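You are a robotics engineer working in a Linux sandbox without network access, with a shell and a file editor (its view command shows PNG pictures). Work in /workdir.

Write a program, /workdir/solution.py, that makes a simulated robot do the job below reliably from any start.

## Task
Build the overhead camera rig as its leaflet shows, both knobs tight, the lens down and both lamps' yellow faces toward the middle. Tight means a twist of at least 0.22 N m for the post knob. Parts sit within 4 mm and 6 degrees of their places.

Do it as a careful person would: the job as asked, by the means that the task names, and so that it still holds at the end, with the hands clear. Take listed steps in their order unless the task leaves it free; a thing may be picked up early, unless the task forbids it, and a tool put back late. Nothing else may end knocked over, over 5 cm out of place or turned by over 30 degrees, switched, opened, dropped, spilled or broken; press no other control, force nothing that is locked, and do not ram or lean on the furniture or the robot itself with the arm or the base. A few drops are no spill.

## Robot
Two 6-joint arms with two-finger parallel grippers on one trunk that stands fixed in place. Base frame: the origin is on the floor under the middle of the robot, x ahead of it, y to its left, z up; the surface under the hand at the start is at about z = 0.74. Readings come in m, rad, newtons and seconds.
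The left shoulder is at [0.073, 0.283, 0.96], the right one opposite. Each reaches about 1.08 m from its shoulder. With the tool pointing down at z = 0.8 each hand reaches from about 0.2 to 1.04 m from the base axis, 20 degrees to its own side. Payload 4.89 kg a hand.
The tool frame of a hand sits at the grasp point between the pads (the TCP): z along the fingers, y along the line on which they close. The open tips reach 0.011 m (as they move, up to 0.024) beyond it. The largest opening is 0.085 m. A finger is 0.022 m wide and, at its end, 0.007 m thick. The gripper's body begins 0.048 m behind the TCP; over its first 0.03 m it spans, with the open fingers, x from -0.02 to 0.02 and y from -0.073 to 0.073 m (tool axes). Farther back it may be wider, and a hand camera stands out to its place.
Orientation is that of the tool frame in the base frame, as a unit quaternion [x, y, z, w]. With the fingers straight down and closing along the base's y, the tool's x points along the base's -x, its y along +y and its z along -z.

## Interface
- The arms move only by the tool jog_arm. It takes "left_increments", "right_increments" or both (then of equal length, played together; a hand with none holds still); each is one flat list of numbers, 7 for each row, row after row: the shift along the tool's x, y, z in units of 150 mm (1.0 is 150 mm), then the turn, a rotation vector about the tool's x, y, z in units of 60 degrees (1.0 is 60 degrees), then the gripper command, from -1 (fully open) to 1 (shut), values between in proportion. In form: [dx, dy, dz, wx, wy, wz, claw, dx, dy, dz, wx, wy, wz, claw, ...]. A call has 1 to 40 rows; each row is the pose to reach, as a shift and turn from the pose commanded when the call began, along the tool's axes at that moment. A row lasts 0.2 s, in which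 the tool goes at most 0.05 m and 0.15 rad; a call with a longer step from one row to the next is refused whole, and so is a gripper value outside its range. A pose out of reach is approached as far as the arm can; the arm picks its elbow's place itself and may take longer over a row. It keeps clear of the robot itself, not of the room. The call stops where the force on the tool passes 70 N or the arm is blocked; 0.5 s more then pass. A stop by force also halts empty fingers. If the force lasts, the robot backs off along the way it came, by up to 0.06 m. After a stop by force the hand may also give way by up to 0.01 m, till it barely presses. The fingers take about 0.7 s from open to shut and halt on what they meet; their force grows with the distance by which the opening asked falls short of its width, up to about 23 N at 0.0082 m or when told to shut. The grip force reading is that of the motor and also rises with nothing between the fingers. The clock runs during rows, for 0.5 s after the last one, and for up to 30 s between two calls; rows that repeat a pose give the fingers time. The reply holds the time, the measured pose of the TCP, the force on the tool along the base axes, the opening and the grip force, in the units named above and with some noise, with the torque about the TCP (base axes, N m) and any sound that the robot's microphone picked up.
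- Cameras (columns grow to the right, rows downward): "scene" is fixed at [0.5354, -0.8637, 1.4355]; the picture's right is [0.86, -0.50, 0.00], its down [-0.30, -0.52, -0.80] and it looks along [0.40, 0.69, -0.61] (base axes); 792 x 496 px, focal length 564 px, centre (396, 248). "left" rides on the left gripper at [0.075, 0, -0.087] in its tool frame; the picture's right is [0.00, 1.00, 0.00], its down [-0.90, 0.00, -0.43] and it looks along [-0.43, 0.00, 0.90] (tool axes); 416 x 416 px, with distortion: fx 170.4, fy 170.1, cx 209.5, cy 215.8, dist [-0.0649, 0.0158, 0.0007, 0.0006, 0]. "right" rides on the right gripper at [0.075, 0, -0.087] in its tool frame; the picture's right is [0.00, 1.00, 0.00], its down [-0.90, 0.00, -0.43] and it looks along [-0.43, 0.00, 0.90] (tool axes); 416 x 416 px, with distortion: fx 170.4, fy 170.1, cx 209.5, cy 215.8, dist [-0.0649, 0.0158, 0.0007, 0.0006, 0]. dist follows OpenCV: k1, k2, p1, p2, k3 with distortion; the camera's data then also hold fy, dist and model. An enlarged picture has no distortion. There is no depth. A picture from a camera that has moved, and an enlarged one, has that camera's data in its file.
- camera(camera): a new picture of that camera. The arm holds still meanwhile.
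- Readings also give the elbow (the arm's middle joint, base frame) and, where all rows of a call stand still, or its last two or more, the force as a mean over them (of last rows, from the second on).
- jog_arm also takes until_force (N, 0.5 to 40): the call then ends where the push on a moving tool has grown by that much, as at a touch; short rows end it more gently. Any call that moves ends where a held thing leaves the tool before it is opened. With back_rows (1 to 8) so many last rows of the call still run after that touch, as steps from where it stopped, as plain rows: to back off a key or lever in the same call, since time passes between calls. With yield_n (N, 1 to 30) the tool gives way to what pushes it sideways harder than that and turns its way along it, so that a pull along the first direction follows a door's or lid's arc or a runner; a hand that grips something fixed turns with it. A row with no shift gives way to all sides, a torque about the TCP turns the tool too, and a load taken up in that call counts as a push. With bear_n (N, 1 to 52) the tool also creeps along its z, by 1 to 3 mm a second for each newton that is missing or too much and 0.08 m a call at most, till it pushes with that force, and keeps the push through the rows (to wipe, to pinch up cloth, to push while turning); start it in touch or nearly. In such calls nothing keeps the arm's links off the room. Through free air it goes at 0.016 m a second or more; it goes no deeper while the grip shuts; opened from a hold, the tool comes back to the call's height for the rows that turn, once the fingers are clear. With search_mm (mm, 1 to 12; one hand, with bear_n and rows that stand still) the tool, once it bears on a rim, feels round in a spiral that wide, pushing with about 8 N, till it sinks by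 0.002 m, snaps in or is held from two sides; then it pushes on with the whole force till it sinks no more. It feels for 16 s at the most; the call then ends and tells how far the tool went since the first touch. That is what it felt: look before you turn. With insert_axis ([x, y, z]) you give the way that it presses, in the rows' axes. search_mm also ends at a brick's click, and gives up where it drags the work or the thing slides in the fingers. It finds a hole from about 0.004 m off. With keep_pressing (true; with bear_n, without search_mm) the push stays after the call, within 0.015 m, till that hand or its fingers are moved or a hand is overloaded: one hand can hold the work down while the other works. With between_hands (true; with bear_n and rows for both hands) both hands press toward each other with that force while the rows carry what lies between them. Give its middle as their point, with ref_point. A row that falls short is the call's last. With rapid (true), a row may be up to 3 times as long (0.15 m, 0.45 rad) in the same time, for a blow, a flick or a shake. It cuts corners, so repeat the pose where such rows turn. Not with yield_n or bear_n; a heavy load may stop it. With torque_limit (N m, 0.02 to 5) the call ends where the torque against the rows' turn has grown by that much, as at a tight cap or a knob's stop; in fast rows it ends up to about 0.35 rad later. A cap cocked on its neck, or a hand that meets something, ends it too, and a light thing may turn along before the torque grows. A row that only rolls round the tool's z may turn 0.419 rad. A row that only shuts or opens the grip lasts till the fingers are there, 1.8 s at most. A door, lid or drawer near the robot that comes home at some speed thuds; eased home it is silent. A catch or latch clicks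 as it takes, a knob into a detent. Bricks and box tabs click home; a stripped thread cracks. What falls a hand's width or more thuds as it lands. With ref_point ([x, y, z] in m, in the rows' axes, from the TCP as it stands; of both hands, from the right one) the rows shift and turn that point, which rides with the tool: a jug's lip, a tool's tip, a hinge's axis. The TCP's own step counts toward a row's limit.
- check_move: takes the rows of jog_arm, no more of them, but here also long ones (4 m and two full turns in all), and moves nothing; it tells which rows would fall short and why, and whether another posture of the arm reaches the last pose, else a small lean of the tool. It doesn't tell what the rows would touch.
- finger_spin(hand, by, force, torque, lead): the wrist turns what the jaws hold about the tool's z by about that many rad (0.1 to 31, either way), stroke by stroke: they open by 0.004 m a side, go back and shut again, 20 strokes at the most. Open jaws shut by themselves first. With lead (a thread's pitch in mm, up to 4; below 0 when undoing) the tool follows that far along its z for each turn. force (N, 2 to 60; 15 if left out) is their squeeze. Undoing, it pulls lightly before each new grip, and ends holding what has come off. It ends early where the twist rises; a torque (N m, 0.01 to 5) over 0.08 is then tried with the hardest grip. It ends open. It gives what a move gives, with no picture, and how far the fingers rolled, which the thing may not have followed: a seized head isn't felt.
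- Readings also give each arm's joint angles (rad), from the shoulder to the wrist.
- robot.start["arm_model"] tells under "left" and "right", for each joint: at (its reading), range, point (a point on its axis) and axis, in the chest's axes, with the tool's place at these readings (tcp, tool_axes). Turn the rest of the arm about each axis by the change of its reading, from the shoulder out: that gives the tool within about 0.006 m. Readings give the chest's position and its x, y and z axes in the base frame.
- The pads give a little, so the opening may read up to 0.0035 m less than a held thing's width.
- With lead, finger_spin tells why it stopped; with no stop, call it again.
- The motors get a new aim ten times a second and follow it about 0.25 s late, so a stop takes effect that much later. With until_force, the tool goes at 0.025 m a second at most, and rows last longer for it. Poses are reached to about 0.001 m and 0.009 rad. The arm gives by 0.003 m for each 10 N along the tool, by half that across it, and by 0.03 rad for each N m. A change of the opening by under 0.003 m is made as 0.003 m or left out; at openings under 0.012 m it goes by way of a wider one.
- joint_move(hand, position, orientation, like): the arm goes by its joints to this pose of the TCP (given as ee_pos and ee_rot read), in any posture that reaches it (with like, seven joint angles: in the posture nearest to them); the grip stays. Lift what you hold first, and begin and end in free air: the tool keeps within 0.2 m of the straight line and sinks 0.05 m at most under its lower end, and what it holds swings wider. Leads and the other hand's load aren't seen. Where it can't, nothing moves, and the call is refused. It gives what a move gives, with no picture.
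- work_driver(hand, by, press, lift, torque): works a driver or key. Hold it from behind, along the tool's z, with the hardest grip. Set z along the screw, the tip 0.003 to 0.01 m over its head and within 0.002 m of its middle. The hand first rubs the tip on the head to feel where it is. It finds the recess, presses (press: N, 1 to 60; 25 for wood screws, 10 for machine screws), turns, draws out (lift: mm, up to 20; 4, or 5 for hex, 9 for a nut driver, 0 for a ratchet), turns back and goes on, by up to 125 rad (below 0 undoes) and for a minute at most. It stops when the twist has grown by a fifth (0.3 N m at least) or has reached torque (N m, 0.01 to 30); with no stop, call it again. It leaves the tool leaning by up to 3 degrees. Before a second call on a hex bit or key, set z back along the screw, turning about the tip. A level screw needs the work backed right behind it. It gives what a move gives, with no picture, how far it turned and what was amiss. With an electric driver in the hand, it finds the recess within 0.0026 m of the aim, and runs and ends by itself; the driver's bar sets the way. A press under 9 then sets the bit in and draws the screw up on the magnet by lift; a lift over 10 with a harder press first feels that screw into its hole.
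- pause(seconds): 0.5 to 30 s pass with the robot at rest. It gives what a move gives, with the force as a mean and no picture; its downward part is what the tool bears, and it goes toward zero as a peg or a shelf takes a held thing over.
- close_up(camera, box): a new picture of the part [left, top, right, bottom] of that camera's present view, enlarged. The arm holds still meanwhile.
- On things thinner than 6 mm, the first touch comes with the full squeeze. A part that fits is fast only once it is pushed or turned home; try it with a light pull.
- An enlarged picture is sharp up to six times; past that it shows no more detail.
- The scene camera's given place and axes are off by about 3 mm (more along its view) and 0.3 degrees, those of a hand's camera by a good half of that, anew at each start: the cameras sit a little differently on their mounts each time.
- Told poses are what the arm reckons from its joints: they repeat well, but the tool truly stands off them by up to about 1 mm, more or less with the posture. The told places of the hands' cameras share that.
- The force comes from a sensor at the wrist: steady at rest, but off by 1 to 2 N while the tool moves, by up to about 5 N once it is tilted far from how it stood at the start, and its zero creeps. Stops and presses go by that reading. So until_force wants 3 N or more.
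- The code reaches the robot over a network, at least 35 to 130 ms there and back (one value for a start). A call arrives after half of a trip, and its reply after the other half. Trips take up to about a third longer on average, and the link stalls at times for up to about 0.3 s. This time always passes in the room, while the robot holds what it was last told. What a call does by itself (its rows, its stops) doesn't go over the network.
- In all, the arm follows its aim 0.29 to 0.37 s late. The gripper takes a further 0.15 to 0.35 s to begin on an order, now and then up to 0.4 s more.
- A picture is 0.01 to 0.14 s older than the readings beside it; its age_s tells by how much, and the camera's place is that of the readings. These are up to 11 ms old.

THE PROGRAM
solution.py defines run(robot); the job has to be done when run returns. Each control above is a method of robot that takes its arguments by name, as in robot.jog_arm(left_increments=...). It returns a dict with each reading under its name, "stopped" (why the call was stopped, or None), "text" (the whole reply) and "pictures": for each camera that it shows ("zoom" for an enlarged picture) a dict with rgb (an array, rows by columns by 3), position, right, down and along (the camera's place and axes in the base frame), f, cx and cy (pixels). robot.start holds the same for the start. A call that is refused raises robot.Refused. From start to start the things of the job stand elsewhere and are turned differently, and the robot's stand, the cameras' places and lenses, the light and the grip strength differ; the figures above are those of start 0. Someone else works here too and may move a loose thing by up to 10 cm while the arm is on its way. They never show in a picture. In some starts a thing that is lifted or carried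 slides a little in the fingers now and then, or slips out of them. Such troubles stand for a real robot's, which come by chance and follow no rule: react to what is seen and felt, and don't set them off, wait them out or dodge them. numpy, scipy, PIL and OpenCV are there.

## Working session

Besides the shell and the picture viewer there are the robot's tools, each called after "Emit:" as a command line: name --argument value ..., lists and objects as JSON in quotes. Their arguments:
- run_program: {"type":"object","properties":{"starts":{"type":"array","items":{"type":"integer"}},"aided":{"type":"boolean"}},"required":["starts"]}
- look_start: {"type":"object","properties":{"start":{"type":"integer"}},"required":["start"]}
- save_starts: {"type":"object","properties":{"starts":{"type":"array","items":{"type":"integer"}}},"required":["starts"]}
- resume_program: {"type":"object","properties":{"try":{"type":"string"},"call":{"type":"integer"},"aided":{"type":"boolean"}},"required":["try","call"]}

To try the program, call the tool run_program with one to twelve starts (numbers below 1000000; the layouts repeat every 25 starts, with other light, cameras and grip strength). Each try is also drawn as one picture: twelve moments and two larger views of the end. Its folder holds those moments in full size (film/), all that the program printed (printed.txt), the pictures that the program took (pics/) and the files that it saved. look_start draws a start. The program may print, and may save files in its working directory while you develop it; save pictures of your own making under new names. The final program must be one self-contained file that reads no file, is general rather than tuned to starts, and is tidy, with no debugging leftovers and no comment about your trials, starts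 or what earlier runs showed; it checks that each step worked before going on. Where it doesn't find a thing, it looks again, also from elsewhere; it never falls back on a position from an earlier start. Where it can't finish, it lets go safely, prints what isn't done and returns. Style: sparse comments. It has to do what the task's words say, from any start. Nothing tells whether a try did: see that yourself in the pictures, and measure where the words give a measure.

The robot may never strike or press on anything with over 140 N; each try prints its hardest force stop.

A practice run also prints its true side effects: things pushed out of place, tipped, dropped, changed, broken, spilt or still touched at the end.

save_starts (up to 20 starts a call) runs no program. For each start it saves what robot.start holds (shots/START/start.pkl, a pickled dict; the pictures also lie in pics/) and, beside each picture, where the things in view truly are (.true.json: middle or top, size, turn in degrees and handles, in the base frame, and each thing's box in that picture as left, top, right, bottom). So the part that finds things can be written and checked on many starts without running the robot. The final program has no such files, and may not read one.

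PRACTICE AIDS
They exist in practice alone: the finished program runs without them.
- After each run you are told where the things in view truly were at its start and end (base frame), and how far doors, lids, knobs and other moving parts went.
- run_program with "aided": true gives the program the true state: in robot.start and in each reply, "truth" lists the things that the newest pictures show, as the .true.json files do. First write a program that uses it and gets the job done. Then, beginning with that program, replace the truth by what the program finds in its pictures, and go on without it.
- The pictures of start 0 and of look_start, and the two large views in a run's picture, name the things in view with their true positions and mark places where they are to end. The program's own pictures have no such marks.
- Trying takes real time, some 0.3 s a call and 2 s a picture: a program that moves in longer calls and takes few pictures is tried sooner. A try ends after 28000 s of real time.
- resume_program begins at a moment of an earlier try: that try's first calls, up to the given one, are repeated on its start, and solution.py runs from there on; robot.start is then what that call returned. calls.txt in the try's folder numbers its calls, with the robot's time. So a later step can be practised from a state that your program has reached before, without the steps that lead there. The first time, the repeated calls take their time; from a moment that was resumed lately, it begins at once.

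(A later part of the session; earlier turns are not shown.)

```bash
cd /workdir; cat src/40_fit.py src/30_parts.py
```

```text
# ---------------------------------------------------------------- pictures and edge fitting

class View:
    def __init__(self, picture, camera, T=None, blinds=()):
        self.camera = camera
        self.rgb = np.ascontiguousarray(picture["rgb"])
        axes = np.stack([picture["right"], picture["down"], picture["along"]], axis=1)
        self.told = trued(pose(axes, picture["position"]))
        self.T = self.told if T is None else T
        self.f = np.array([picture["f"], picture.get("fy") or picture["f"]])
        self.centre = np.array([picture["cx"], picture["cy"]]) - 0.5
        self.dist = picture.get("dist")
        self.size = np.array(self.rgb.shape[1::-1])
        self.blinds = list(blinds)
        self.tool = None
        self.wood = None
        self.labels = None
        self.floor = None

    @property
    def eye(self):
        return self.T[:3, 3]

    def project(self, points):
        local = (points - self.eye) @ self.T[:3, :3]
        xy = np.clip(local[..., :2] / np.maximum(local[..., 2:], 1e-3), -2.5, 2.5)
        if self.dist is not None:
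            k1, k2, p1, p2, k3 = self.dist
            x, y = xy[..., 0], xy[..., 1]
            r = x * x + y * y
            gain = 1 + r * (k1 + r * (k2 + r * k3))
            xy = np.stack([x * gain + 2 * p1 * x * y + p2 * (r + 2 * x * x),
                           y * gain + p1 * (r + 2 * y * y) + 2 * p2 * x * y], axis=-1)
        return xy * self.f + self.centre

    def inside(self, uv, margin=2):
        return np.all((uv >= margin) & (uv <= self.size - 1 - margin), axis=-1)

    def hidden(self, points, bodies=()):
        out = np.zeros(len(points), bool)
        for shape, T in [*self.blinds, *bodies]:
            back = inverse(T)
            out |= shape.hides(apply(back, self.eye), apply(back, points), skin=-0.5 * MM)
        return out

    def mask(self, bodies, grow=0):
        out = np.zeros(self.size[::-1], np.uint8)
        for shape, T in bodies:
            for solid in shape.solids:
                corners = apply(T, solid.corners)
                if solid is not self.floor and ((corners - self.eye) @ self.T[:3, 2]).max() > 0:
                    cv2.fillConvexPoly(out, cv2.convexHull(np.round(self.project(corners)).astype(np.int32)), 1)
        return (cv2.dilate(out, np.ones((2 * grow + 1, 2 * grow + 1), np.uint8)) if grow else out) > 0

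    def smooth(self, blur):
        return cv2.GaussianBlur(self.rgb.astype(np.float32), (0, 0), blur)


@lru_cache(8)
def denoised(view):
    return view.smooth(0.6)


@lru_cache(8)
def slopes(view, blur):
    """The colour gradient's tensor, scaled so that a clear edge gives about one."""
    image = np.log(view.smooth(blur) + 25)
    gx, gy = (cv2.Sobel(image, cv2.CV_32F, *d, scale=blur / 8 / 0.12) for d in ((1, 0), (0, 1)))
    xx, xy, yy = (cv2.transform(product, np.ones((1, 3))) for product in (gx * gx, gx * gy, gy * gy))
    return np.dstack([xx, xy, yy]) / (xx + yy + 1)[..., None]


def sample(image, uv):
    grid = np.asarray(uv, np.float32).reshape(-1, 2)
    padded = np.zeros((-(-len(grid) // 256) * 256, 2), np.float32)
    padded[:len(grid)] = grid
    out = cv2.remap(image, padded.reshape(-1, 256, 2), None, cv2.INTER_LINEAR, borderMode=cv2.BORDER_REPLICATE)
    return out.reshape(-1, *image.shape[2:])[:len(grid)].reshape(uv.shape[:-1] + image.shape[2:])


def visible_edges(shape, T, view, others=(), most=500):
    eye = apply(inverse(T), view.eye)
    points, tangents = shape.edges(eye)
    keep = view.inside(view.project(apply(T, points)), 4) & (norm(np.cross(tangents, unit(points - eye))) > 0.3)
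    points, tangents = points[keep], tangents[keep]
    stride = 1 + len(points) // (2 * most)
    points, tangents = points[::stride], tangents[::stride]
    keep = ~shape.hides(eye, points) & ~view.hidden(apply(T, points), others)
    return points[keep], tangents[keep]


def project_edges(view, T, points, tangents):
    uv = view.project(apply(T, points))
    run = unit(view.project(apply(T, points + tangents * 0.2 * MM)) - uv)
    return uv, np.stack([-run[..., 1], run[..., 0]], axis=-1)


def edge_peaks(view, uv, normals, reach):
    """Offsets along the normals at which the colour steps, and how clear each step is (0 to 1)."""
    offsets = np.arange(-reach - 2, reach + 3, dtype=float)
    lines = uv[:, None] + offsets[:, None] * normals[:, None]
    side = np.stack([normals[:, 1], -normals[:, 0]], axis=1)[:, None]
    profile = sum(sample(denoised(view), lines + side * s) for s in (-1.5, 0, 1.5)) / 3
    step = norm(profile[:, 2:] - profile[:, :-2])
    before, here, after = step[:, :-2], step[:, 1:-1], step[:, 2:]
    peak = (here >= before) & (here > after) & view.inside(lines[:, 2:-2], 1)
    where = offsets[2:-2] + 0.5 * (before - after) / np.minimum(before - 2 * here + after, -1e-6)
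    contrast = np.maximum(here - 4, 0) / (profile[:, 2:-2].mean(2) + 40)
    return np.where(peak, where, 0), peak * contrast ** 2 / (contrast ** 2 + 0.13 ** 2)


def match_edges(view, uv, normals, spread):
    where, clear = edge_peaks(view, uv, normals, int(2.5 * spread) + 1)
    weight = clear * np.exp(-0.5 * (where / spread) ** 2)
    best = weight.argmax(1)[:, None]
    return np.take_along_axis(where, best, 1)[:, 0], np.take_along_axis(weight, best, 1)[:, 0]


def edge_jacobian(view, points, normals, frame):
    """Pixels along the normals for each small twist of the points in the given frame."""
    uv = view.project(points)
    pull = np.stack([np.sum((view.project(points + d * 1e-5) - uv) * normals, axis=1) / 1e-5
                     for d in frame[:3, :3].T], axis=1)
    return np.hstack([pull, np.cross(apply(inverse(frame), points), pull)])


@dataclass
class Fit:
    T: np.ndarray
    score: float = 0.0
    count: int = 0
    sigma: np.ndarray = field(default_factory=lambda: np.ones(6))


def edge_votes(view, poses, points, tangents, blur):
    """For each pose, how many of the edge points lie on a like edge in the blurred picture."""
    if len(points) < 8:
        return np.zeros(len(poses))
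    if len(poses) > 300:
        return np.concatenate([edge_votes(view, half, points, tangents, blur) for half in np.array_split(poses, 2)])
    uv, n = project_edges(view, poses, points, tangents)
    t = sample(slopes(view, float(blur)), uv)
    lie = t[..., 0] * n[..., 0] ** 2 + 2 * t[..., 1] * n[..., 0] * n[..., 1] + t[..., 2] * n[..., 1] ** 2
    return np.sum(lie ** 2 / (t[..., 0] + t[..., 2] + 1e-6) * view.inside(uv), axis=1)


def scan_edges(shape, T, views, frame, spans, others=(), keep=3):
    """The poses on a grid of twists in the frame whose edges lie best on the pictures' edges."""
    size = norm(apply(inverse(frame) @ T, shape.corners)).max()
    travel = np.asarray(spans) * np.repeat([1, size / 1.5], 3)
    step = next(s for s in np.arange(1.2, 30, 0.2) * MM if np.prod(2 * np.ceil(travel / s) + 1) < 2500)
    axes = [np.linspace(-span, span, 2 * int(np.ceil(way / step)) + 1) for span, way in zip(spans, travel)]
    grid = np.stack(np.meshgrid(*axes, indexing="ij"), axis=-1)
    poses = frame @ twist(grid.reshape(-1, 6)) @ inverse(frame) @ T
    total = np.zeros(len(poses))
    for view in views:
        points, tangents = visible_edges(shape, T, view, others, most=110)
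        if len(points) >= 8:
            pixels = step * view.f[0] / norm(apply(T, points).mean(0) - view.eye)
            total += edge_votes(view, poses, points, tangents, np.clip(round(pixels * 0.6), 1, 6))
    cube = total.reshape(grid.shape[:-1])
    tops = np.flatnonzero(cube == ndimage.maximum_filter(cube, 3))
    tops = tops[np.argsort(-total[tops])[:keep]]
    return poses[tops[total[tops] >= 0.75 * total[tops[0]]]]


def refine_edges(shape, T, views, frame, sigmas, others=(), prior=None, spreads=(4, 3, 2, 1.5, 1.2, 1.0)):
    """Least squares on the edges; sigmas say how far each twist in the frame may stray from the prior pose."""
    prior = T if prior is None else prior
    stiff = 1 / np.asarray(sigmas, float) ** 2
    normal, score, count = np.diag(stiff), 0.0, 0
    for turn, spread in enumerate(spreads):
        if turn % 2 == 0:
            edges = [visible_edges(shape, T, view, others) for view in views]
        normal = np.diag(stiff)
        push = -stiff * untwist(inverse(frame) @ T @ inverse(prior) @ frame)
        score, count = 0.0, 0
        for view, (points, tangents) in zip(views, edges):
            if len(points) < 4:
                continue
            uv, normals = project_edges(view, T, points, tangents)
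            offset, weight = match_edges(view, uv, normals, spread)
            J = edge_jacobian(view, apply(T, points), normals, frame)
            normal += 0.25 * J.T @ (J * weight[:, None])
            push += 0.25 * J.T @ (offset * weight)
            score, count = score + weight.sum(), count + len(weight)
        T = trued(frame @ twist(np.linalg.solve(normal, push)) @ inverse(frame) @ T)
    return Fit(T, score / max(count, 1), count, np.sqrt(np.diag(np.linalg.inv(normal))))


def lead(shape, A, B, views, others):
    """By how many points the edges that only pose A has show better than those that only pose B has."""
    total = 0.0
    for view in views:
        edges = [(T, *visible_edges(shape, T, view, others, most=5000)) for T in (A, B)]
        for sign, (T, points, tangents), (U, rivals, _) in zip((1, -1), edges, edges[::-1]):
            own = KDTree(apply(U, rivals)).query(apply(T, points))[0] > 2 * MM
            if own.any():
                total += sign * np.sum(match_edges(view, *project_edges(view, T, points[own], tangents[own]), 1.2)[1] - 0.3)
    return total


def right_way_round(kind, T, views, others):
    """A pose, or a half turn of it that has the same bulk, if the pictures clearly show that instead."""
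    shape, core = kind.shape, pose(None, kind.shape.core.middle)
    turned = T @ core @ twist(np.pi * np.eye(6)[3:6 if kind.turns % 2 else 4]) @ inverse(core)
    leads = [lead(shape, U, T, views, others) if apply(U, shape.corners)[:, 2].min() > TABLE - 5 * MM else 0 for U in turned]
    return turned[np.argmax(leads)] if max(leads) > 15 else T


def fit_edges(shape, T, views, frame, spans, sigmas, others=()):
    starts = [T, *scan_edges(shape, T, views, frame, spans, others)]
    return max((refine_edges(shape, start, views, frame, sigmas, others, T) for start in starts),
               key=lambda fit: fit.score)


# ---------------------------------------------------------------- the parts (origin at the middle of the underside)

def base_shape():
    shape = Shape().soft_box(170, 70, 0, 12, 2.5)
    for radius, facing in ((29.3, -1), (32.8, 1)):
        shape.line(circle(radius, 14.5, 0, 20)).line(circle(radius, 12.1, 0, 20), facing=facing)
    for side in (-1, 1):
        shape.box(15.4, 15.4, 12, 40, side * 150, 20).line(rectangle(10.4, 10.4, 40, side * 150, 20))
        shape.prism(*[rectangle(half, half, z, side * 105, -35) for half, z in ((6, 12), (6, 25), (4, 28))])
    return shape


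def bar_shape():
    shape = Shape().box(168, 25, 0, 10).line(circle(18.5, 10))
    shape.lathe([(5, 10), (5, 26), (3.8, 28)], 100, n=16).line(circle(3.8, 28, 100))
    for side in (-1, 1):
        shape.line(circle(5, 10, side * 150))
        shape.lathe([(3, 10), (3, 20), (1.8, 22)], side * 62, n=16).line(circle(1.8, 22, side * 62))
    return shape


def lamp_shape():
    shape = Shape().soft_box(25, 13, 18, 82, 3).box(12.8, 12.8, 0, 18)
    for half, low, high in ((22, 51.4, 78.4), (20, 28.8, 42.4)):
        shape.line([[half, -13.3, low], [half, -13.3, high], [-half, -13.3, high], [-half, -13.3, low]])
    return shape


def post_shape():
    shape = Shape().prism(rectangle(7.2, 7.2, 0), rectangle(10, 10, 3), rectangle(10, 10, 170))
    return shape.lathe([(4, 170), (4, 190.5), (2.7, 192)], n=16)


def cradle_shape():
    shape = Shape().box(70, 25, 0, 8).line(circle(18.5, 8))
    for side in (-1, 1):
        shape.box(2.5, 25, 8, 20, side * 50.5).line(circle(3.7, 8, side * 62))
    return shape


def camera_shape():
    shape = Shape().soft_box(46.9, 27.9, 22.2, 52, 3.8).lathe([(17, 0), (17, 22.2)]).line(rectangle(30.7, 22.5, 52.4, -11.7))
    return shape.line(circle(8.3, 52.4, 33.6, -9.4)).line(circle(3.9, 52.4, 33.6, 15.3))


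def microphone_shape():
    shape = Shape().lathe([(13, 0), (13, 19.6)]).lathe([(9, 19.6), (9, 61.5), (7, 66)])
    return shape.line(circle(7, 66)).line(circle(9, 19.6))


def windscreen_shape():
    return Shape().lathe([(18, 0)] + [(18 * np.cos(a), 28 + 14.7 * np.sin(a)) for a in np.linspace(0, 1.45, 7)])


def dish_shape():
    shape = Shape().lathe([(27, 0), (35.5, 9.6), (40, 15.6), (41.7, 21.6), (43.8, 29.2), (41.6, 30.7)], n=48)
    return shape.line(circle(41.9, 31, n=60)).line(circle(44, 29.5, n=60))


def knob_shape():
    def star(z):
        ring = circle(1, z, n=60)
        ring[:, :2] *= 17.7 + 2.2 * np.cos(5 * np.arctan2(ring[:, 1:2], ring[:, :1]))
        return ring
    shape = Shape().lathe([(10, 0), (10, 13)]).line(star(13)).line(star(20.6))
    shape.solids.append(Solid(np.vstack([circle(17.7, 13), circle(17.7, 20.6)]), turned=True))
    return shape


@dataclass
class Pinch:
    """The pads close along the axis on the point; reaches list how far past it the tips may go."""
    point: tuple
    axis: tuple
    width: float
    reaches: tuple
    cost: float = 0.0
    angles: tuple = tuple(range(0, 360, 10))


ROUND = 24
UPRIGHT, OVER, ON_SIDE, ON_END = np.zeros(3), X * np.pi, X * np.pi / 2, Y * np.pi / 2
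RIM = (np.cos(16.2 * DEG), 0, -np.sin(16.2 * DEG))


@dataclass(eq=False)
class Kind:
    name: str
    count: int
    shape: Shape
    turns: int
    paint: tuple
    pinches: list
    depth: float = 0.0
    proud: float = 0.0
    gentle: bool = False
    feel: bool = True
    squash: float = np.inf
    play: tuple = (0.008, 0.008)
    rests: tuple = (UPRIGHT,)
    marks: tuple = ()
    zones: tuple = ()

    @cached_property
    def middle(self):
        return self.shape.bounds.mean(0)

    @cached_property
    def symmetries(self):
        return twist(np.outer(np.arange(self.turns) * 2 * np.pi / self.turns, [0, 0, 0, 0, 0, 1]))

    def resting(self, rest):
        """The pose on a level at height zero, with the middle over the origin."""
        T = pose(rot(rest))
        middle = apply(T, self.middle)
        return shifted(T, (-middle[0], -middle[1], -apply(T, self.shape.corners)[:, 2].min()))

    def rest_of(self, T):
        """The number of the rest that a pose is most like."""
        return np.argmax([((T @ self.symmetries)[:, 2, :3] @ rot(rest)[2]).max() for rest in self.rests])


def patch(xs, ys, zs):
    return np.array(list(itertools.product(xs, ys, zs))) * MM


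KINDS = {kind.name: kind for kind in (
    Kind("base", 1, base_shape(), 1, ("grey", "dark"), []),
    Kind("dish", 1, dish_shape(), ROUND, ("pale",), [Pinch((38.6, 0, 23.6), RIM, 6.2, (8, 4))],
         depth=3, proud=2, gentle=True, feel=False, play=(0.03, 0.03), rests=(UPRIGHT, OVER)),
    Kind("lamp", 2, lamp_shape(), 1, ("dark", "grey", "yellow"),
         [Pinch((0, 0, 62), Y, 26, (16, 8)), Pinch((0, 0, 62), X, 50, (16, 8, 3), 0.1)],
         depth=16, rests=(UPRIGHT, ON_SIDE, -ON_SIDE, ON_END, -ON_END, OVER),
         marks=(("yellow", patch(range(-15, 16, 5), [-13.5], [33, 36, 39])),)),
    Kind("hood", 2, Shape().box(28.8, 16.8, 0, 32.7).line(rectangle(25.6, 13.6, 0)), 2, ("pale",),
         [Pinch((0, 0, 21), Y, 33.6, (10, 5)), Pinch((0, 0, 21), X, 57.6, (10, 5), 0.2)],
         depth=30, feel=False, rests=(UPRIGHT, ON_SIDE, ON_END, OVER)),
    Kind("post", 2, post_shape(), 4, ("pale",),
         [Pinch((0, 0, z), Y, 20, (7, 4, 1), abs(z - 100) / 100) for z in (85, 105, 125, 145)]
         + [Pinch((0, 0, z), Y, 20, (5, -3), 1.5, (70, 90, 110, 250, 270, 290)) for z in (15, 40, 65, 90, 125, 160)],
         depth=28, rests=(ON_END,),
         marks=(("pale", patch([-10.2], [-5, 0, 5], [7, 15, 158, 166])),
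                ("wood", np.vstack([patch([-8], [-9, 9], [178, 183, 188]), patch([0], [-4, 4], [-8, -12])])))),
    Kind("bar", 1, bar_shape(), 1, ("blue",),
         [Pinch((x, 0, 5), Y, 50, (2.5, 1, -0.5, -2, -3.5), abs(x) / 50) for x in (0, -25, 25)],
         depth=22, rests=(UPRIGHT, OVER)),
    Kind("knob", 2, knob_shape(), 5, ("red",),
         [Pinch((0.3, 0, 17), X, 38.4, (9, 5)), Pinch((0, 0, 17), Y, 37.4, (9, 5, 3), 0.3),
          Pinch((0, 0, 6), Y, 20, (4, 1), 0.3, tuple(range(130, 231, 10)))],
         depth=12, proud=7, play=(0.02, 0.3), rests=(UPRIGHT, -Y * 53.5 * DEG, OVER)),
    Kind("cradle", 1, cradle_shape(), 2, ("red",),
         [Pinch((x, 0, 4), Y, 50, (2, 0.5, -1, -2.5, -4), abs(x) / 50) for x in (0, -25, 25)]
         + [Pinch((50.5, 0, 15), X, 5, (4, 2, 0), 2.0)],
         depth=12, rests=(UPRIGHT, OVER)),
    Kind("camera", 1, camera_shape(), 1, ("dark", "grey", "blue"),
         [Pinch((x, 0, 38), Y, 56, (10, 6, 0), abs(x) / 40) for x in (0, -26, 26)]
         + [Pinch((-34, 0, 37.2), Z, 30.4, (4, 0), 0.5, tuple(range(-70, 71, 10)))],
         depth=26, rests=(UPRIGHT, Y * 38 * DEG, -Y * 38 * DEG, ON_END, -ON_END, OVER, ON_SIDE, -ON_SIDE),
         marks=(("blue", patch([-36, -30, -24], [-15, 0, 15], [52.3])), ("pale", patch([31, 36], [-12, -7], [52.3])))),
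    Kind("microphone", 1, microphone_shape(), ROUND, ("dark", "grey", "pale"), [Pinch((0, 0, 45), Y, 18, (14, 7, 4, 1))],
         depth=18, rests=(UPRIGHT, ON_END + Y * 0.066), marks=(("dark", circle(13.2, 8, n=12) * MM),),
         zones=((("dark", "grey"), 0, 18), (("pale",), 58, 66))),
    Kind("windscreen", 1, windscreen_shape(), ROUND, ("yellow",), [Pinch((0, 0, 20), Y, 36, (10, 6))],
         depth=26, gentle=True, feel=False, squash=3.3, rests=(UPRIGHT, ON_END)),
)}


@dataclass(eq=False)
class Part:
    kind: Kind
    T: np.ndarray
    score: float = 0.0
    askew: bool = False

    @property
    def body(self):
        return self.kind.shape, self.T

    @property
    def middle(self):
        return apply(self.T, self.kind.middle)
```

```bash
cd /workdir; cat exp/virtual.py; cat virt.sh; cat /tmp/far.py; cat src/35_kinematics.py
```

```text
"""offline kinematic rehearsal of the whole job: virtual.py first last [drop chance] [v]   (seeds < 25: known layouts)"""
import sys,time,os; sys.path.insert(0,'/workdir'); os.environ['OMP_NUM_THREADS']=os.environ['OPENBLAS_NUM_THREADS']='1'
import dev_common as C
from tools_plan import *
import traceback
KNOWN=pickle.load(open('/workdir/scenes/known.pkl','rb'))
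START=pickle.load(open('/workdir/shots/0/start.pkl','rb'))
def gap(part,others): b=part.kind.shape.balls; return gap_to_parts(apply(part.T,b[:,:3]),b[:,3],others)
def fits(L,part,others,room):
    P=apply(part.T,part.kind.shape.corners)
    return gap(part,others)>room and L.table.covers(P,5*MM).all() and L.table.clutter(P).min()>room
def make(seed):
    rng=np.random.default_rng(seed)
    if seed<25: L=load_layout(KNOWN[seed]); return L.table,L.parts,rng
    while True:
        L=load_layout(KNOWN[rng.choice(list(KNOWN))]); dx=L.table.front-0.59; parts=[]; U=rng.uniform
        for name in 'base bar post post cradle camera dish lamp lamp hood hood knob knob microphone windscreen'.split():
            kind=KINDS[name]; along=rng.random()<0.08
            for _ in range(300):
                if name=='base': x,y,a=(U(.95,1.02),U(-.15,-.05),U(170,190)) if along else (U(.83,.9),U(-.16,-.03),U(-98,-82))
                elif name=='bar': x,y,a=U(.68,.76),U(-.26,-.03),U(-100,-80)+180*rng.integers(2)
                elif name=='post': x,y,a=U(.72,.92),U(.15,.38),U(-35,35)
                elif name in('lamp','hood'): x,y,a=U(.64,.98),U(-.1,.42),U(0,360)
                else: x,y,a=U(.63,1.08 if name!='camera' or seed>=5000 else .92),U(-.57,-.1),U(0,360)
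                p=Part(kind,flat(x+dx*U(.5,1),y,TABLE,a*DEG)@kind.resting(kind.rests[0]))
                if fits(L,p,parts,0.017): parts.append(p); break
            else: break
        if len(parts)==15: return L.table,parts,rng
class Robot:
    class Refused(Exception): pass
    def __init__(self):
        self.start=dict(START); self.now={k:v for k,v in START.items()}; self.job=None; self.lowest=1; self.now['t']=0
    def jog_arm(self,**kw):
        now=self.now=dict(self.now,stopped=None)
        for arm in self.job.arms.values():
            rows=kw.get(arm.name+'_increments')
            if rows is None: continue
            rows=np.reshape(rows,(-1,7)); Ts=arm.reckoned@twist(rows[:,:6]*np.repeat([0.15,np.pi/3],3)); T=Ts[-1]
            q,spare=solve_joints(arm.side,Ts)
            if spare.min()<-0.011: self.job.flags.add(f'reach{spare.min()*1000:.0f}')
            now[arm.name+'_ee_pos']=T[:3,3]; now[arm.name+'_ee_rot']=Rotation.from_matrix(T[:3,:3]).as_quat()
            now[arm.name+'_grip_width']=max((1-rows[-1,6])/2*OPEN,self.job.between[arm.side])
            now['t']+=0.2*len(rows)+0.5
        return now
class Virtual(Job):
    def setup(self,seed,drops,verbose):
        self.layout.table,self.truth,self.rng=make(seed); self.flags=set(); self.between={1:0,-1:0}; self.drops=drops; self.trail=[]; self.verbose=verbose
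        for arm in self.arms.values():
            arm.picture=lambda box:None
    def survey(self):
        L=self.layout; self.withdraw()
        if len(L.rig)==1: L.seats[0].part=None
        for p in self.truth:
            if p not in L.parts:
                if hasattr(p,'fate'): p.T=p.fate; del p.fate
                L.parts.append(p)
        L.seats[0].part=bases_among(L.parts)[0]
    def measure_loose(self,arm,part,tool):
        self.stereo(arm,[tool],part,outline_of(part),12*MM); return True
    def measure_fixed(self,arm,part,tools,site,radius):
        points=apply(part.T,part.kind.shape.corners); points=points[norm(points-site)<radius]
        self.stereo(arm,tools,part,points[::1+len(points)//40],8*MM); return Fit(part.T,1)
    def check_load(self,arm):
        part=arm.load; part.T=arm.T@arm.held
        if not arm.holds: raise Trouble(f'the {part.kind.name} has left the fingers')
        return False
    def bring(self,arm,T,height,support=None):
        part=arm.load
        if self.rng.random()<self.drops and part.kind.name!='dish':
            self.trail.append('D:'+part.kind.name[:3])
            for k in range(500):
                rests=[r for r in part.kind.rests if round(norm(r)/DEG) not in (78,72)]
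                rest=rests[self.rng.integers(len(rests))]
                part.fate=flat(*(part.middle[:2]+self.rng.normal(0,.05,2)),TABLE,self.rng.uniform(0,7))@part.kind.resting(rest)
                if fits(self.layout,Part(part.kind,part.fate),self.layout.besides(part),0.001): break
            self.trail[-1]+=str(part.kind.rest_of(part.fate))
            self.between[arm.side]=0; self.link.readings[arm.name+'_grip_width']=0
            self.check_load(arm)
        return Job.bring(self,arm,T,height,support)
    def close_in(self,arm,part,goal):
        self.go(arm,backed(goal)); arm.look(padded(outline_of(part),8*MM)); arm.glide(goal)
        self.between[arm.side]=30.8*MM if part.kind.name=='base' else self.next_width
    def seize(self,arm,part,grip,width):
        self.next_width=width; return Job.seize(self,arm,part,grip,width)
    def lower(self,arm,by,force): arm.glide(shifted(arm.T,-Z*5*MM))
    def let_go(self,arm,*a): self.between[arm.side]=0; Job.let_go(self,arm,*a)
    def drop_off(self,arm):
        part=arm.load; self.trail.append('DROPOFF'); rest=part.kind.rests[part.kind.rest_of(part.T)]
        part.fate=next(self.layout.free_places(part,part.T,self.layout.besides(part),rest))[1]; self.layout.forget(part); self.let_go(arm,OPEN)
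    def insert(self,arm,home): arm.glide(home@inverse(arm.held))
    def tighten(self,arm,home,proud): arm.load=None; return True
    def drag(self,goal,hands): Job.drag(self,goal,hands); self.between={1:0,-1:0}
C.fit_resting=lambda kind,T,*a,**k:[Part(kind,T,1)]
def rehearse(seed,drops=0.0,verbose=False):
    robot=Robot(); t=time.time(); printed=[]
    def factory(r):
        job=robot.job=Virtual(r); job.setup(seed,drops,verbose); return job
    def note(*a):
        if verbose and not str(a[0]).startswith('  '): print(*a)
        if a[0] in('BLOCKER','FETCH','STAGE','CLEAR','PASS','LEANER'): robot.job.trail.append(a[0][0]+':'+a[1][:3]+'?'*(a[1][-1]=='?'))
        if a[0]=='MOUNT' and a[2]>2: robot.job.trail.append(f'M:{a[1][:3]}{a[2]}')
        if 'File "' in str(a[0]) and not robot.job.flags: print(str(a[0])[-420:]); robot.job.flags.add('BUG')
    def say(*a):
        if verbose: print(*a)
        printed.append(' '.join(map(str,a))); robot.job.trail.append('['+printed[-1].replace('Trouble: ','').replace('the ','')[:44]+']')
    C.note,C.print,C.traceback=note,say,traceback; real=C.Job; C.Job=factory
    try: C.run(robot)
    finally: C.Job=real
    ok=printed[-1].startswith('The rig')
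    trail=[k+(f'x{n}' if n>1 else '') for k,n in ((k,len(list(g))) for k,g in itertools.groupby(robot.job.trail[:-1]))]
    for n in (2,3,4):
        k=0
        while k+2*n<=len(trail):
            if trail[k:k+n]==trail[k+n:k+2*n]: del trail[k:k+n]
            else: k+=1
    print(seed,'ok' if ok else 'FAIL',f'{time.time()-t:.0f}s',' '.join(t for t in trail if 'has left' not in t)[:330],*robot.job.flags,flush=True)
    return robot.job
if __name__=='__main__':
    seeds=list(KNOWN) if sys.argv[1]=='known' else [int(s) for s in sys.argv[1].split(',') if s] if ',' in sys.argv[1] else range(*map(int,sys.argv[1].split(':')))
    for seed in seeds:
        job=rehearse(seed,float(sys.argv[2]) if len(sys.argv)>2 else 0,len(sys.argv)>3)
        if len(sys.argv)>3:
            L=Layout(); L.table,L.parts,_=make(seed); grid([draw(L,scale=450),draw(job.layout,scale=450)],2,'/tmp/o.png')
#!/bin/bash
# virt.sh A B drops : two seed lists in parallel
cd /workdir; (python3 exp/virtual.py $1 $3 > /tmp/v1.txt 2>&1 & python3 exp/virtual.py $2 $3 > /tmp/v2.txt 2>&1; wait); cat /tmp/v1.txt /tmp/v2.txt | grep -E "${4:-.}" | cut -c1-260 | head -${5:-50}; cat /tmp/v1.txt /tmp/v2.txt | awk '$2=="ok"{a++} $2=="FAIL"{b++} END{print a+0" ok",b+0" failed"}'
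import sys; sys.path.insert(0,'/workdir')
from tools_plan import *
D=pickle.load(open('/workdir/runs/032_start12/fits.pkl','rb'))
st=[s for k,s in sorted(D['states'].items()) if s['parts']]
L=load_layout(st[0]); cam=next(p for p in L.parts if p.kind.name=='camera')
print(cam.middle,shoulder_distance(cam.middle),L.table.back,L.table.clutter(cam.middle[None]))
for dx in (-.06,-.03,0,.015,.03):
    row=[]
    for turn in range(-90,91,15):
        T=shifted(flat(*cam.middle,turn*DEG)@flat(*-cam.middle)@cam.T,X*dx)
        takes=L.takes(cam,T,[]); row.append(min((t.costs+grips_of(cam.kind).costs).min() for t in takes.values()))
    print(dx,np.round(row,1))


# ---------------------------------------------------------------- the arm's build
# Joints: heading, shoulder, elbow, then the tool's pitch, sideways lean and roll.

UPPER, FORE, OFFSET, WRIST, TOOL = 0.425, 0.392, 0.134, 0.1, 0.242
LONGEST = 0.804
OPEN = 0.085
DOWN = np.diag([-1.0, 1.0, -1.0])


def shoulder(side):
    return np.array([0.06, side * 0.42, 0.96])


def heading_axes(heading):
    c, s = np.cos(heading), np.sin(heading)
    return np.stack([c, s, 0 * c], axis=-1), np.stack([-s, c, 0 * c], axis=-1)


def solve_joints(side, T):
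    """Joints for tool poses, and by how much each pose lies within comfortable reach (below zero: not at all)."""
    x, z = T[..., :3, 0], T[..., :3, 2]
    wrist = T[..., :3, 3] - TOOL * z - shoulder(side)
    out = np.sqrt(np.maximum(wrist[..., 0] ** 2 + wrist[..., 1] ** 2 - OFFSET ** 2, 1e-6))
    heading = np.arctan2(wrist[..., 1], wrist[..., 0]) + side * np.arctan2(OFFSET, out)
    ahead, left = heading_axes(heading)
    lean = np.arcsin(np.clip(np.sum(z * left, axis=-1), -1, 1))
    pitch = np.arctan2(np.sum(z * ahead, axis=-1), -z[..., 2])
    back = -np.cos(pitch)[..., None] * ahead - np.sin(pitch)[..., None] * Z
    roll = np.arctan2(np.sum(x * np.cross(z, back), axis=-1), np.sum(x * back, axis=-1))
    far, high = out - WRIST * np.cos(pitch), wrist[..., 2] - WRIST * np.sin(pitch)
    span = np.hypot(far, high)
    elbow = np.arccos(np.clip((span ** 2 - UPPER ** 2 - FORE ** 2) / (2 * UPPER * FORE), -1, 1))
    lift = np.arctan2(far, high) - np.arctan2(FORE * np.sin(elbow), UPPER + FORE * np.cos(elbow))
    spare = np.min([LONGEST - span, span - 0.25, far - 0.1, 0.2 * (168 * DEG - np.abs(roll)),
                    0.2 * (65 * DEG - np.abs(lean)), 0.2 * (pitch + 70 * DEG), 0.2 * (100 * DEG - pitch)], axis=0)
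    return np.stack([heading, lift, elbow, pitch, lean, roll], axis=-1), spare


def forward(side, q):
    """Tool poses, and balls that cover the links behind the gripper."""
    ahead, left = heading_axes(q[..., 0])
    _, lift, elbow, pitch, lean, roll = np.moveaxis(q[..., None], -2, 0)
    first = shoulder(side) + UPPER * (np.sin(lift) * ahead + np.cos(lift) * Z)
    second = first + FORE * (np.sin(lift + elbow) * ahead + np.cos(lift + elbow) * Z)
    link = np.cos(pitch) * ahead + np.sin(pitch) * Z
    z = np.cos(lean) * (np.sin(pitch) * ahead - np.cos(pitch) * Z) + np.sin(lean) * left
    x = -np.cos(roll) * link - np.sin(roll) * np.cross(z, link)
    third = second - side * OFFSET * left
    wrist = third + WRIST * link
    T = np.zeros(q.shape[:-1] + (4, 4))
    T[..., :3, :] = np.stack([x, np.cross(z, x), z, wrist + TOOL * z], axis=-1)
    T[..., 3, 3] = 1
    centres = [first + (second - first) * t for t in (0, 0.3, 0.5, 0.7, 0.85)]
    centres += [second + side * left * d for d in (0.025, -0.025, -0.08)]
    centres += [third + link * d for d in (-0.025, 0.03)] + [wrist + z * d for d in (-0.025, 0.02, 0.06)]
    return T, np.stack(centres, axis=-2)


LINK_RADII = np.array([0.08, 0.06, 0.06, 0.06, 0.06] + [0.08] * 3 + [0.06] * 2 + [0.052] * 3)


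def tip(width):
    """How far the fingertips stand beyond the TCP."""
    return np.sqrt(0.0575 ** 2 - (0.037 - (0.0853 - width) / 2) ** 2) - 0.033


@lru_cache
def hand_balls(width_mm):
    half, end = width_mm / 2, tip(width_mm * MM) / MM
    balls = []
    for k in (-1, 1):
        balls += [(x, k * (half + 3.5), end - 3.5, 3.5) for x in (-7.5, 0, 7.5)]
        balls += [(x, k * (half + 7), end - back, 7) for x in (-5, 5) for back in (12, 22, 32)]
        balls += [(x, k * (half + 19), end - 49, 14) for x in (-5, 5)]
        balls += [(0, k * (half * 0.7 + 26), -55, 20), (0, k * 50, -82, 24), (0, k * 20, -68, 20)]
    balls += [(0, 0, -68, 20), (0, 0, -95, 38), (0, 0, -125, 41), (0, 0, -155, 43)]
    balls += [(82, 0, -102, 23), (58, 0, -118, 20), (-42, 0, -100, 20), (-42, 0, -117, 20)]
    return np.array(balls) * MM


@lru_cache
def hand_shape(width_mm):
    half, end = width_mm / 2, tip(width_mm * MM) / MM
    shape = Shape().box(22, 24, -75, -47, edges=False).lathe([(34, -62), (39, -75), (39, -125)], n=16)
    for k in (-1, 1):
        shape.box(11.3, 7.3, end - 38, end + 0.5, 0, k * (half + 7), edges=False)
        shape.prism(rectangle(19, 18, end - 37, 0, k * (half + 16)), rectangle(20, 35, -75, 0, k * 40), edges=False)
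    return shape


def pad_edges(width_mm):
    shape, end = Shape(), tip(width_mm * MM) / MM
    for k in (-1, 1):
        face, back, root = k * width_mm / 2, k * (width_mm / 2 + 6.6), end - 37.3
        shape.line([[11, face, end - 4], [11, face, root], [-11, face, root], [-11, face, end - 4]], False, 0.6)
        shape.line([[11, back, end - 4], [11, back, root], [11, face, root]], False, 0.6)
        shape.line([[7, face, end], [-7, face, end]], False, 0.6)
    return shape
```

```bash
cd /workdir; sed -n 1,144p src/20_shape.py | grep -n -A12 "class Solid\|def core\|def balls\|def distance" | cut -c1-170 | head -90; grep -n -A32 "^def fit_resting" src/45_detect.py | cut -c1-170; cat tools_plan.py | head -40 | cut -c1-200
```

```text
14:class Solid:
15-    def __init__(self, corners, rounded=False, turned=False):
16-        self.corners = np.asarray(corners, float) * MM
17-        self.rounded = rounded
18-        planes = ConvexHull(self.corners).equations
19-        self.planes = planes[np.unique(planes.round(5), axis=0, return_index=True)[1]]
20-        self.middle = (self.corners.min(0) + self.corners.max(0)) / 2
21-        self.half = self.corners.max(0) - self.middle
22-        self.fillet = self.half[0] if turned else 0.0
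23-        self.radius = norm(self.corners - self.middle).max()
24-
25:    def distance(self, points):
26-        """Signed distance to the upright box or cylinder round the solid."""
27-        q = np.abs(points - self.middle) - self.half
28-        x, y, z = q[..., 0] + self.fillet, q[..., 1] + self.fillet, q[..., 2]
29-        side = np.hypot(np.maximum(x, 0), np.maximum(y, 0)) + np.minimum(np.maximum(x, y), 0) - self.fillet
30-        return np.hypot(np.maximum(side, 0), np.maximum(z, 0)) + np.minimum(np.maximum(side, z), 0)
31-
32:    def balls(self):
33-        radius = min(self.half.min(), 8 * MM)
34-        axes = [np.linspace(-h, h, int(np.ceil(2 * h / (15 * MM) - 0.05)) + 1) if h > MM else [0.0]
35-                for h in self.half - radius]
36-        grid = np.array(list(itertools.product(*axes)))
37-        if self.fillet > radius:
38-            grid[:, :2] *= np.minimum(1, (self.fillet - radius) / np.maximum(norm(grid[:, :2]), 1e-9))[:, None]
39-        return np.hstack([grid + self.middle, np.full((len(grid), 1), radius)])
40-
41-    def hides(self, eye, points, skin):
42-        rays = points - eye
43-        along = np.clip(rays @ (self.middle - eye) / np.sum(rays * rays, axis=1), 0, 1)
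44-        near = np.flatnonzero(norm(eye + along[:, None] * rays - self.middle) < self.radius + abs(skin))
--
127:    def distance(self, points):
128-        return np.min([solid.distance(points) for solid in self.solids], axis=0)
129-
130-    @cached_property
131:    def balls(self):
132-        return np.vstack([solid.balls() for solid in self.solids])
133-
134-    @cached_property
135:    def core(self):
136-        return max(self.solids, key=lambda solid: solid.half.prod())
137-
138-    @cached_property
139-    def bounds(self):
140-        return np.array([self.corners.min(0), self.corners.max(0)])
141-
142-    @cached_property
143-    def corners(self):
144-        return np.vstack([self.points[::20]] + [solid.corners for solid in self.solids])
155:def fit_resting(kind, T, views, others=(), span=6 * MM, flips=True, rise=0.7 * MM, tilt=1e-4):
156-    """Fits a part that lies on a level, either way round where that makes a difference; the better one first."""
157-    extent = T[:3, :3] * (kind.shape.bounds[1] - kind.middle)
158-    long = extent[:2, np.argmax(norm(extent[:2].T))]
159-    frame = flat(*apply(T, kind.middle), np.arctan2(long[1], long[0]))
160-    spun = kind.turns == ROUND and abs(T[2, 2]) > 0.9
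161-    turn = 0 if spun else np.pi / 5 if kind.turns == 5 else min(1.5 * span / norm(long), 0.5)
162-    sigmas = [0.02, 0.02, rise, tilt, tilt, 1e-4 if spun else 0.5]
163-    starts = [T]
164-    if flips and (kind.turns == 1 or abs(T[2, 2]) < 0.9):
165-        starts.append(frame @ flat(0, 0, 0, np.pi) @ inverse(frame) @ T)
166-    found = []
167-    for start in starts:
168-        slim = kind.name in ("post", "bar")
169-        fit = fit_edges(kind.shape, start, views, frame, [0 if slim else span, span, 0, 0, 0, turn], sigmas, others)
170-        if slim:
171-            along = fit.T @ inverse(start) @ frame
172-            fit = fit_edges(kind.shape, fit.T, views, along, [span + 25 * MM, 0, 0, 0, 0, 0], sigmas, others)
173-        found.append(rated(kind, fit, views, others))
174-    return sorted(found, key=lambda part: -part.score)
175-
176-
177-def fit_leaning(kind, T, views, others):
178-    """Fits a part that may lie any way on others, by ever smaller random moves from a pose."""
179-    chance, shape = np.random.default_rng(0), kind.shape
180-    probes = kind.middle + 0.92 * (chance.permutation(shape.corners)[:80] - kind.middle)
181-    paints = [np.where(view.mask([*view.blinds, *others]), 0.6, painted(colours(view), kind.paint)).astype(np.float32) for view in views]
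182-    sizes = np.repeat([7 * MM, min(0.4, 0.014 / norm(shape.bounds[1] - kind.middle))], 3)
183-    for size in 0.8 ** np.arange(10):
184-        frame = pose(None, apply(T, kind.middle))
185-        poses = frame @ twist(np.vstack([np.zeros(6), chance.normal(0, size * sizes, (500, 6))])) @ inverse(frame) @ T
186-        low = apply(poses, shape.corners)[..., 2].min(1) - TABLE
187-        poses[:, 2, 3] += np.clip(low, 0, 0.025) - low
from tools_fits import *
import time
def draw(L,extra=(),scale=600,label=''):
    im=np.full((int(0.8*scale),int(1.3*scale),3),255,np.uint8)
    def px(P): return np.stack([(0.6-P[...,1])*scale,(1.35-P[...,0])*scale],-1).astype(np.int32)
    cells=L.table.cells[:,:,0]
    for p in px(cells[L.table.covers(cells)]): cv2.circle(im,tuple(map(int,p)),4,(235,220,190),-1)
    for p in px(cells[L.table.gaps[:,:,0]<0]): cv2.circle(im,tuple(map(int,p)),4,(120,120,120),-1)
    for part,col in [(p,(0,0,0)) for p in L.parts]+list(extra):
        P=px(apply(part.T,part.kind.shape.corners)); cv2.polylines(im,[cv2.convexHull(P)],True,col,1)
        if col==(0,0,0): cv2.putText(im,part.kind.name[:3],tuple(map(int,px(part.middle))),0,.35,(0,0,200),1)
    cv2.putText(im,label,(4,16),0,.5,(0,0,0),1)
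    return im
```

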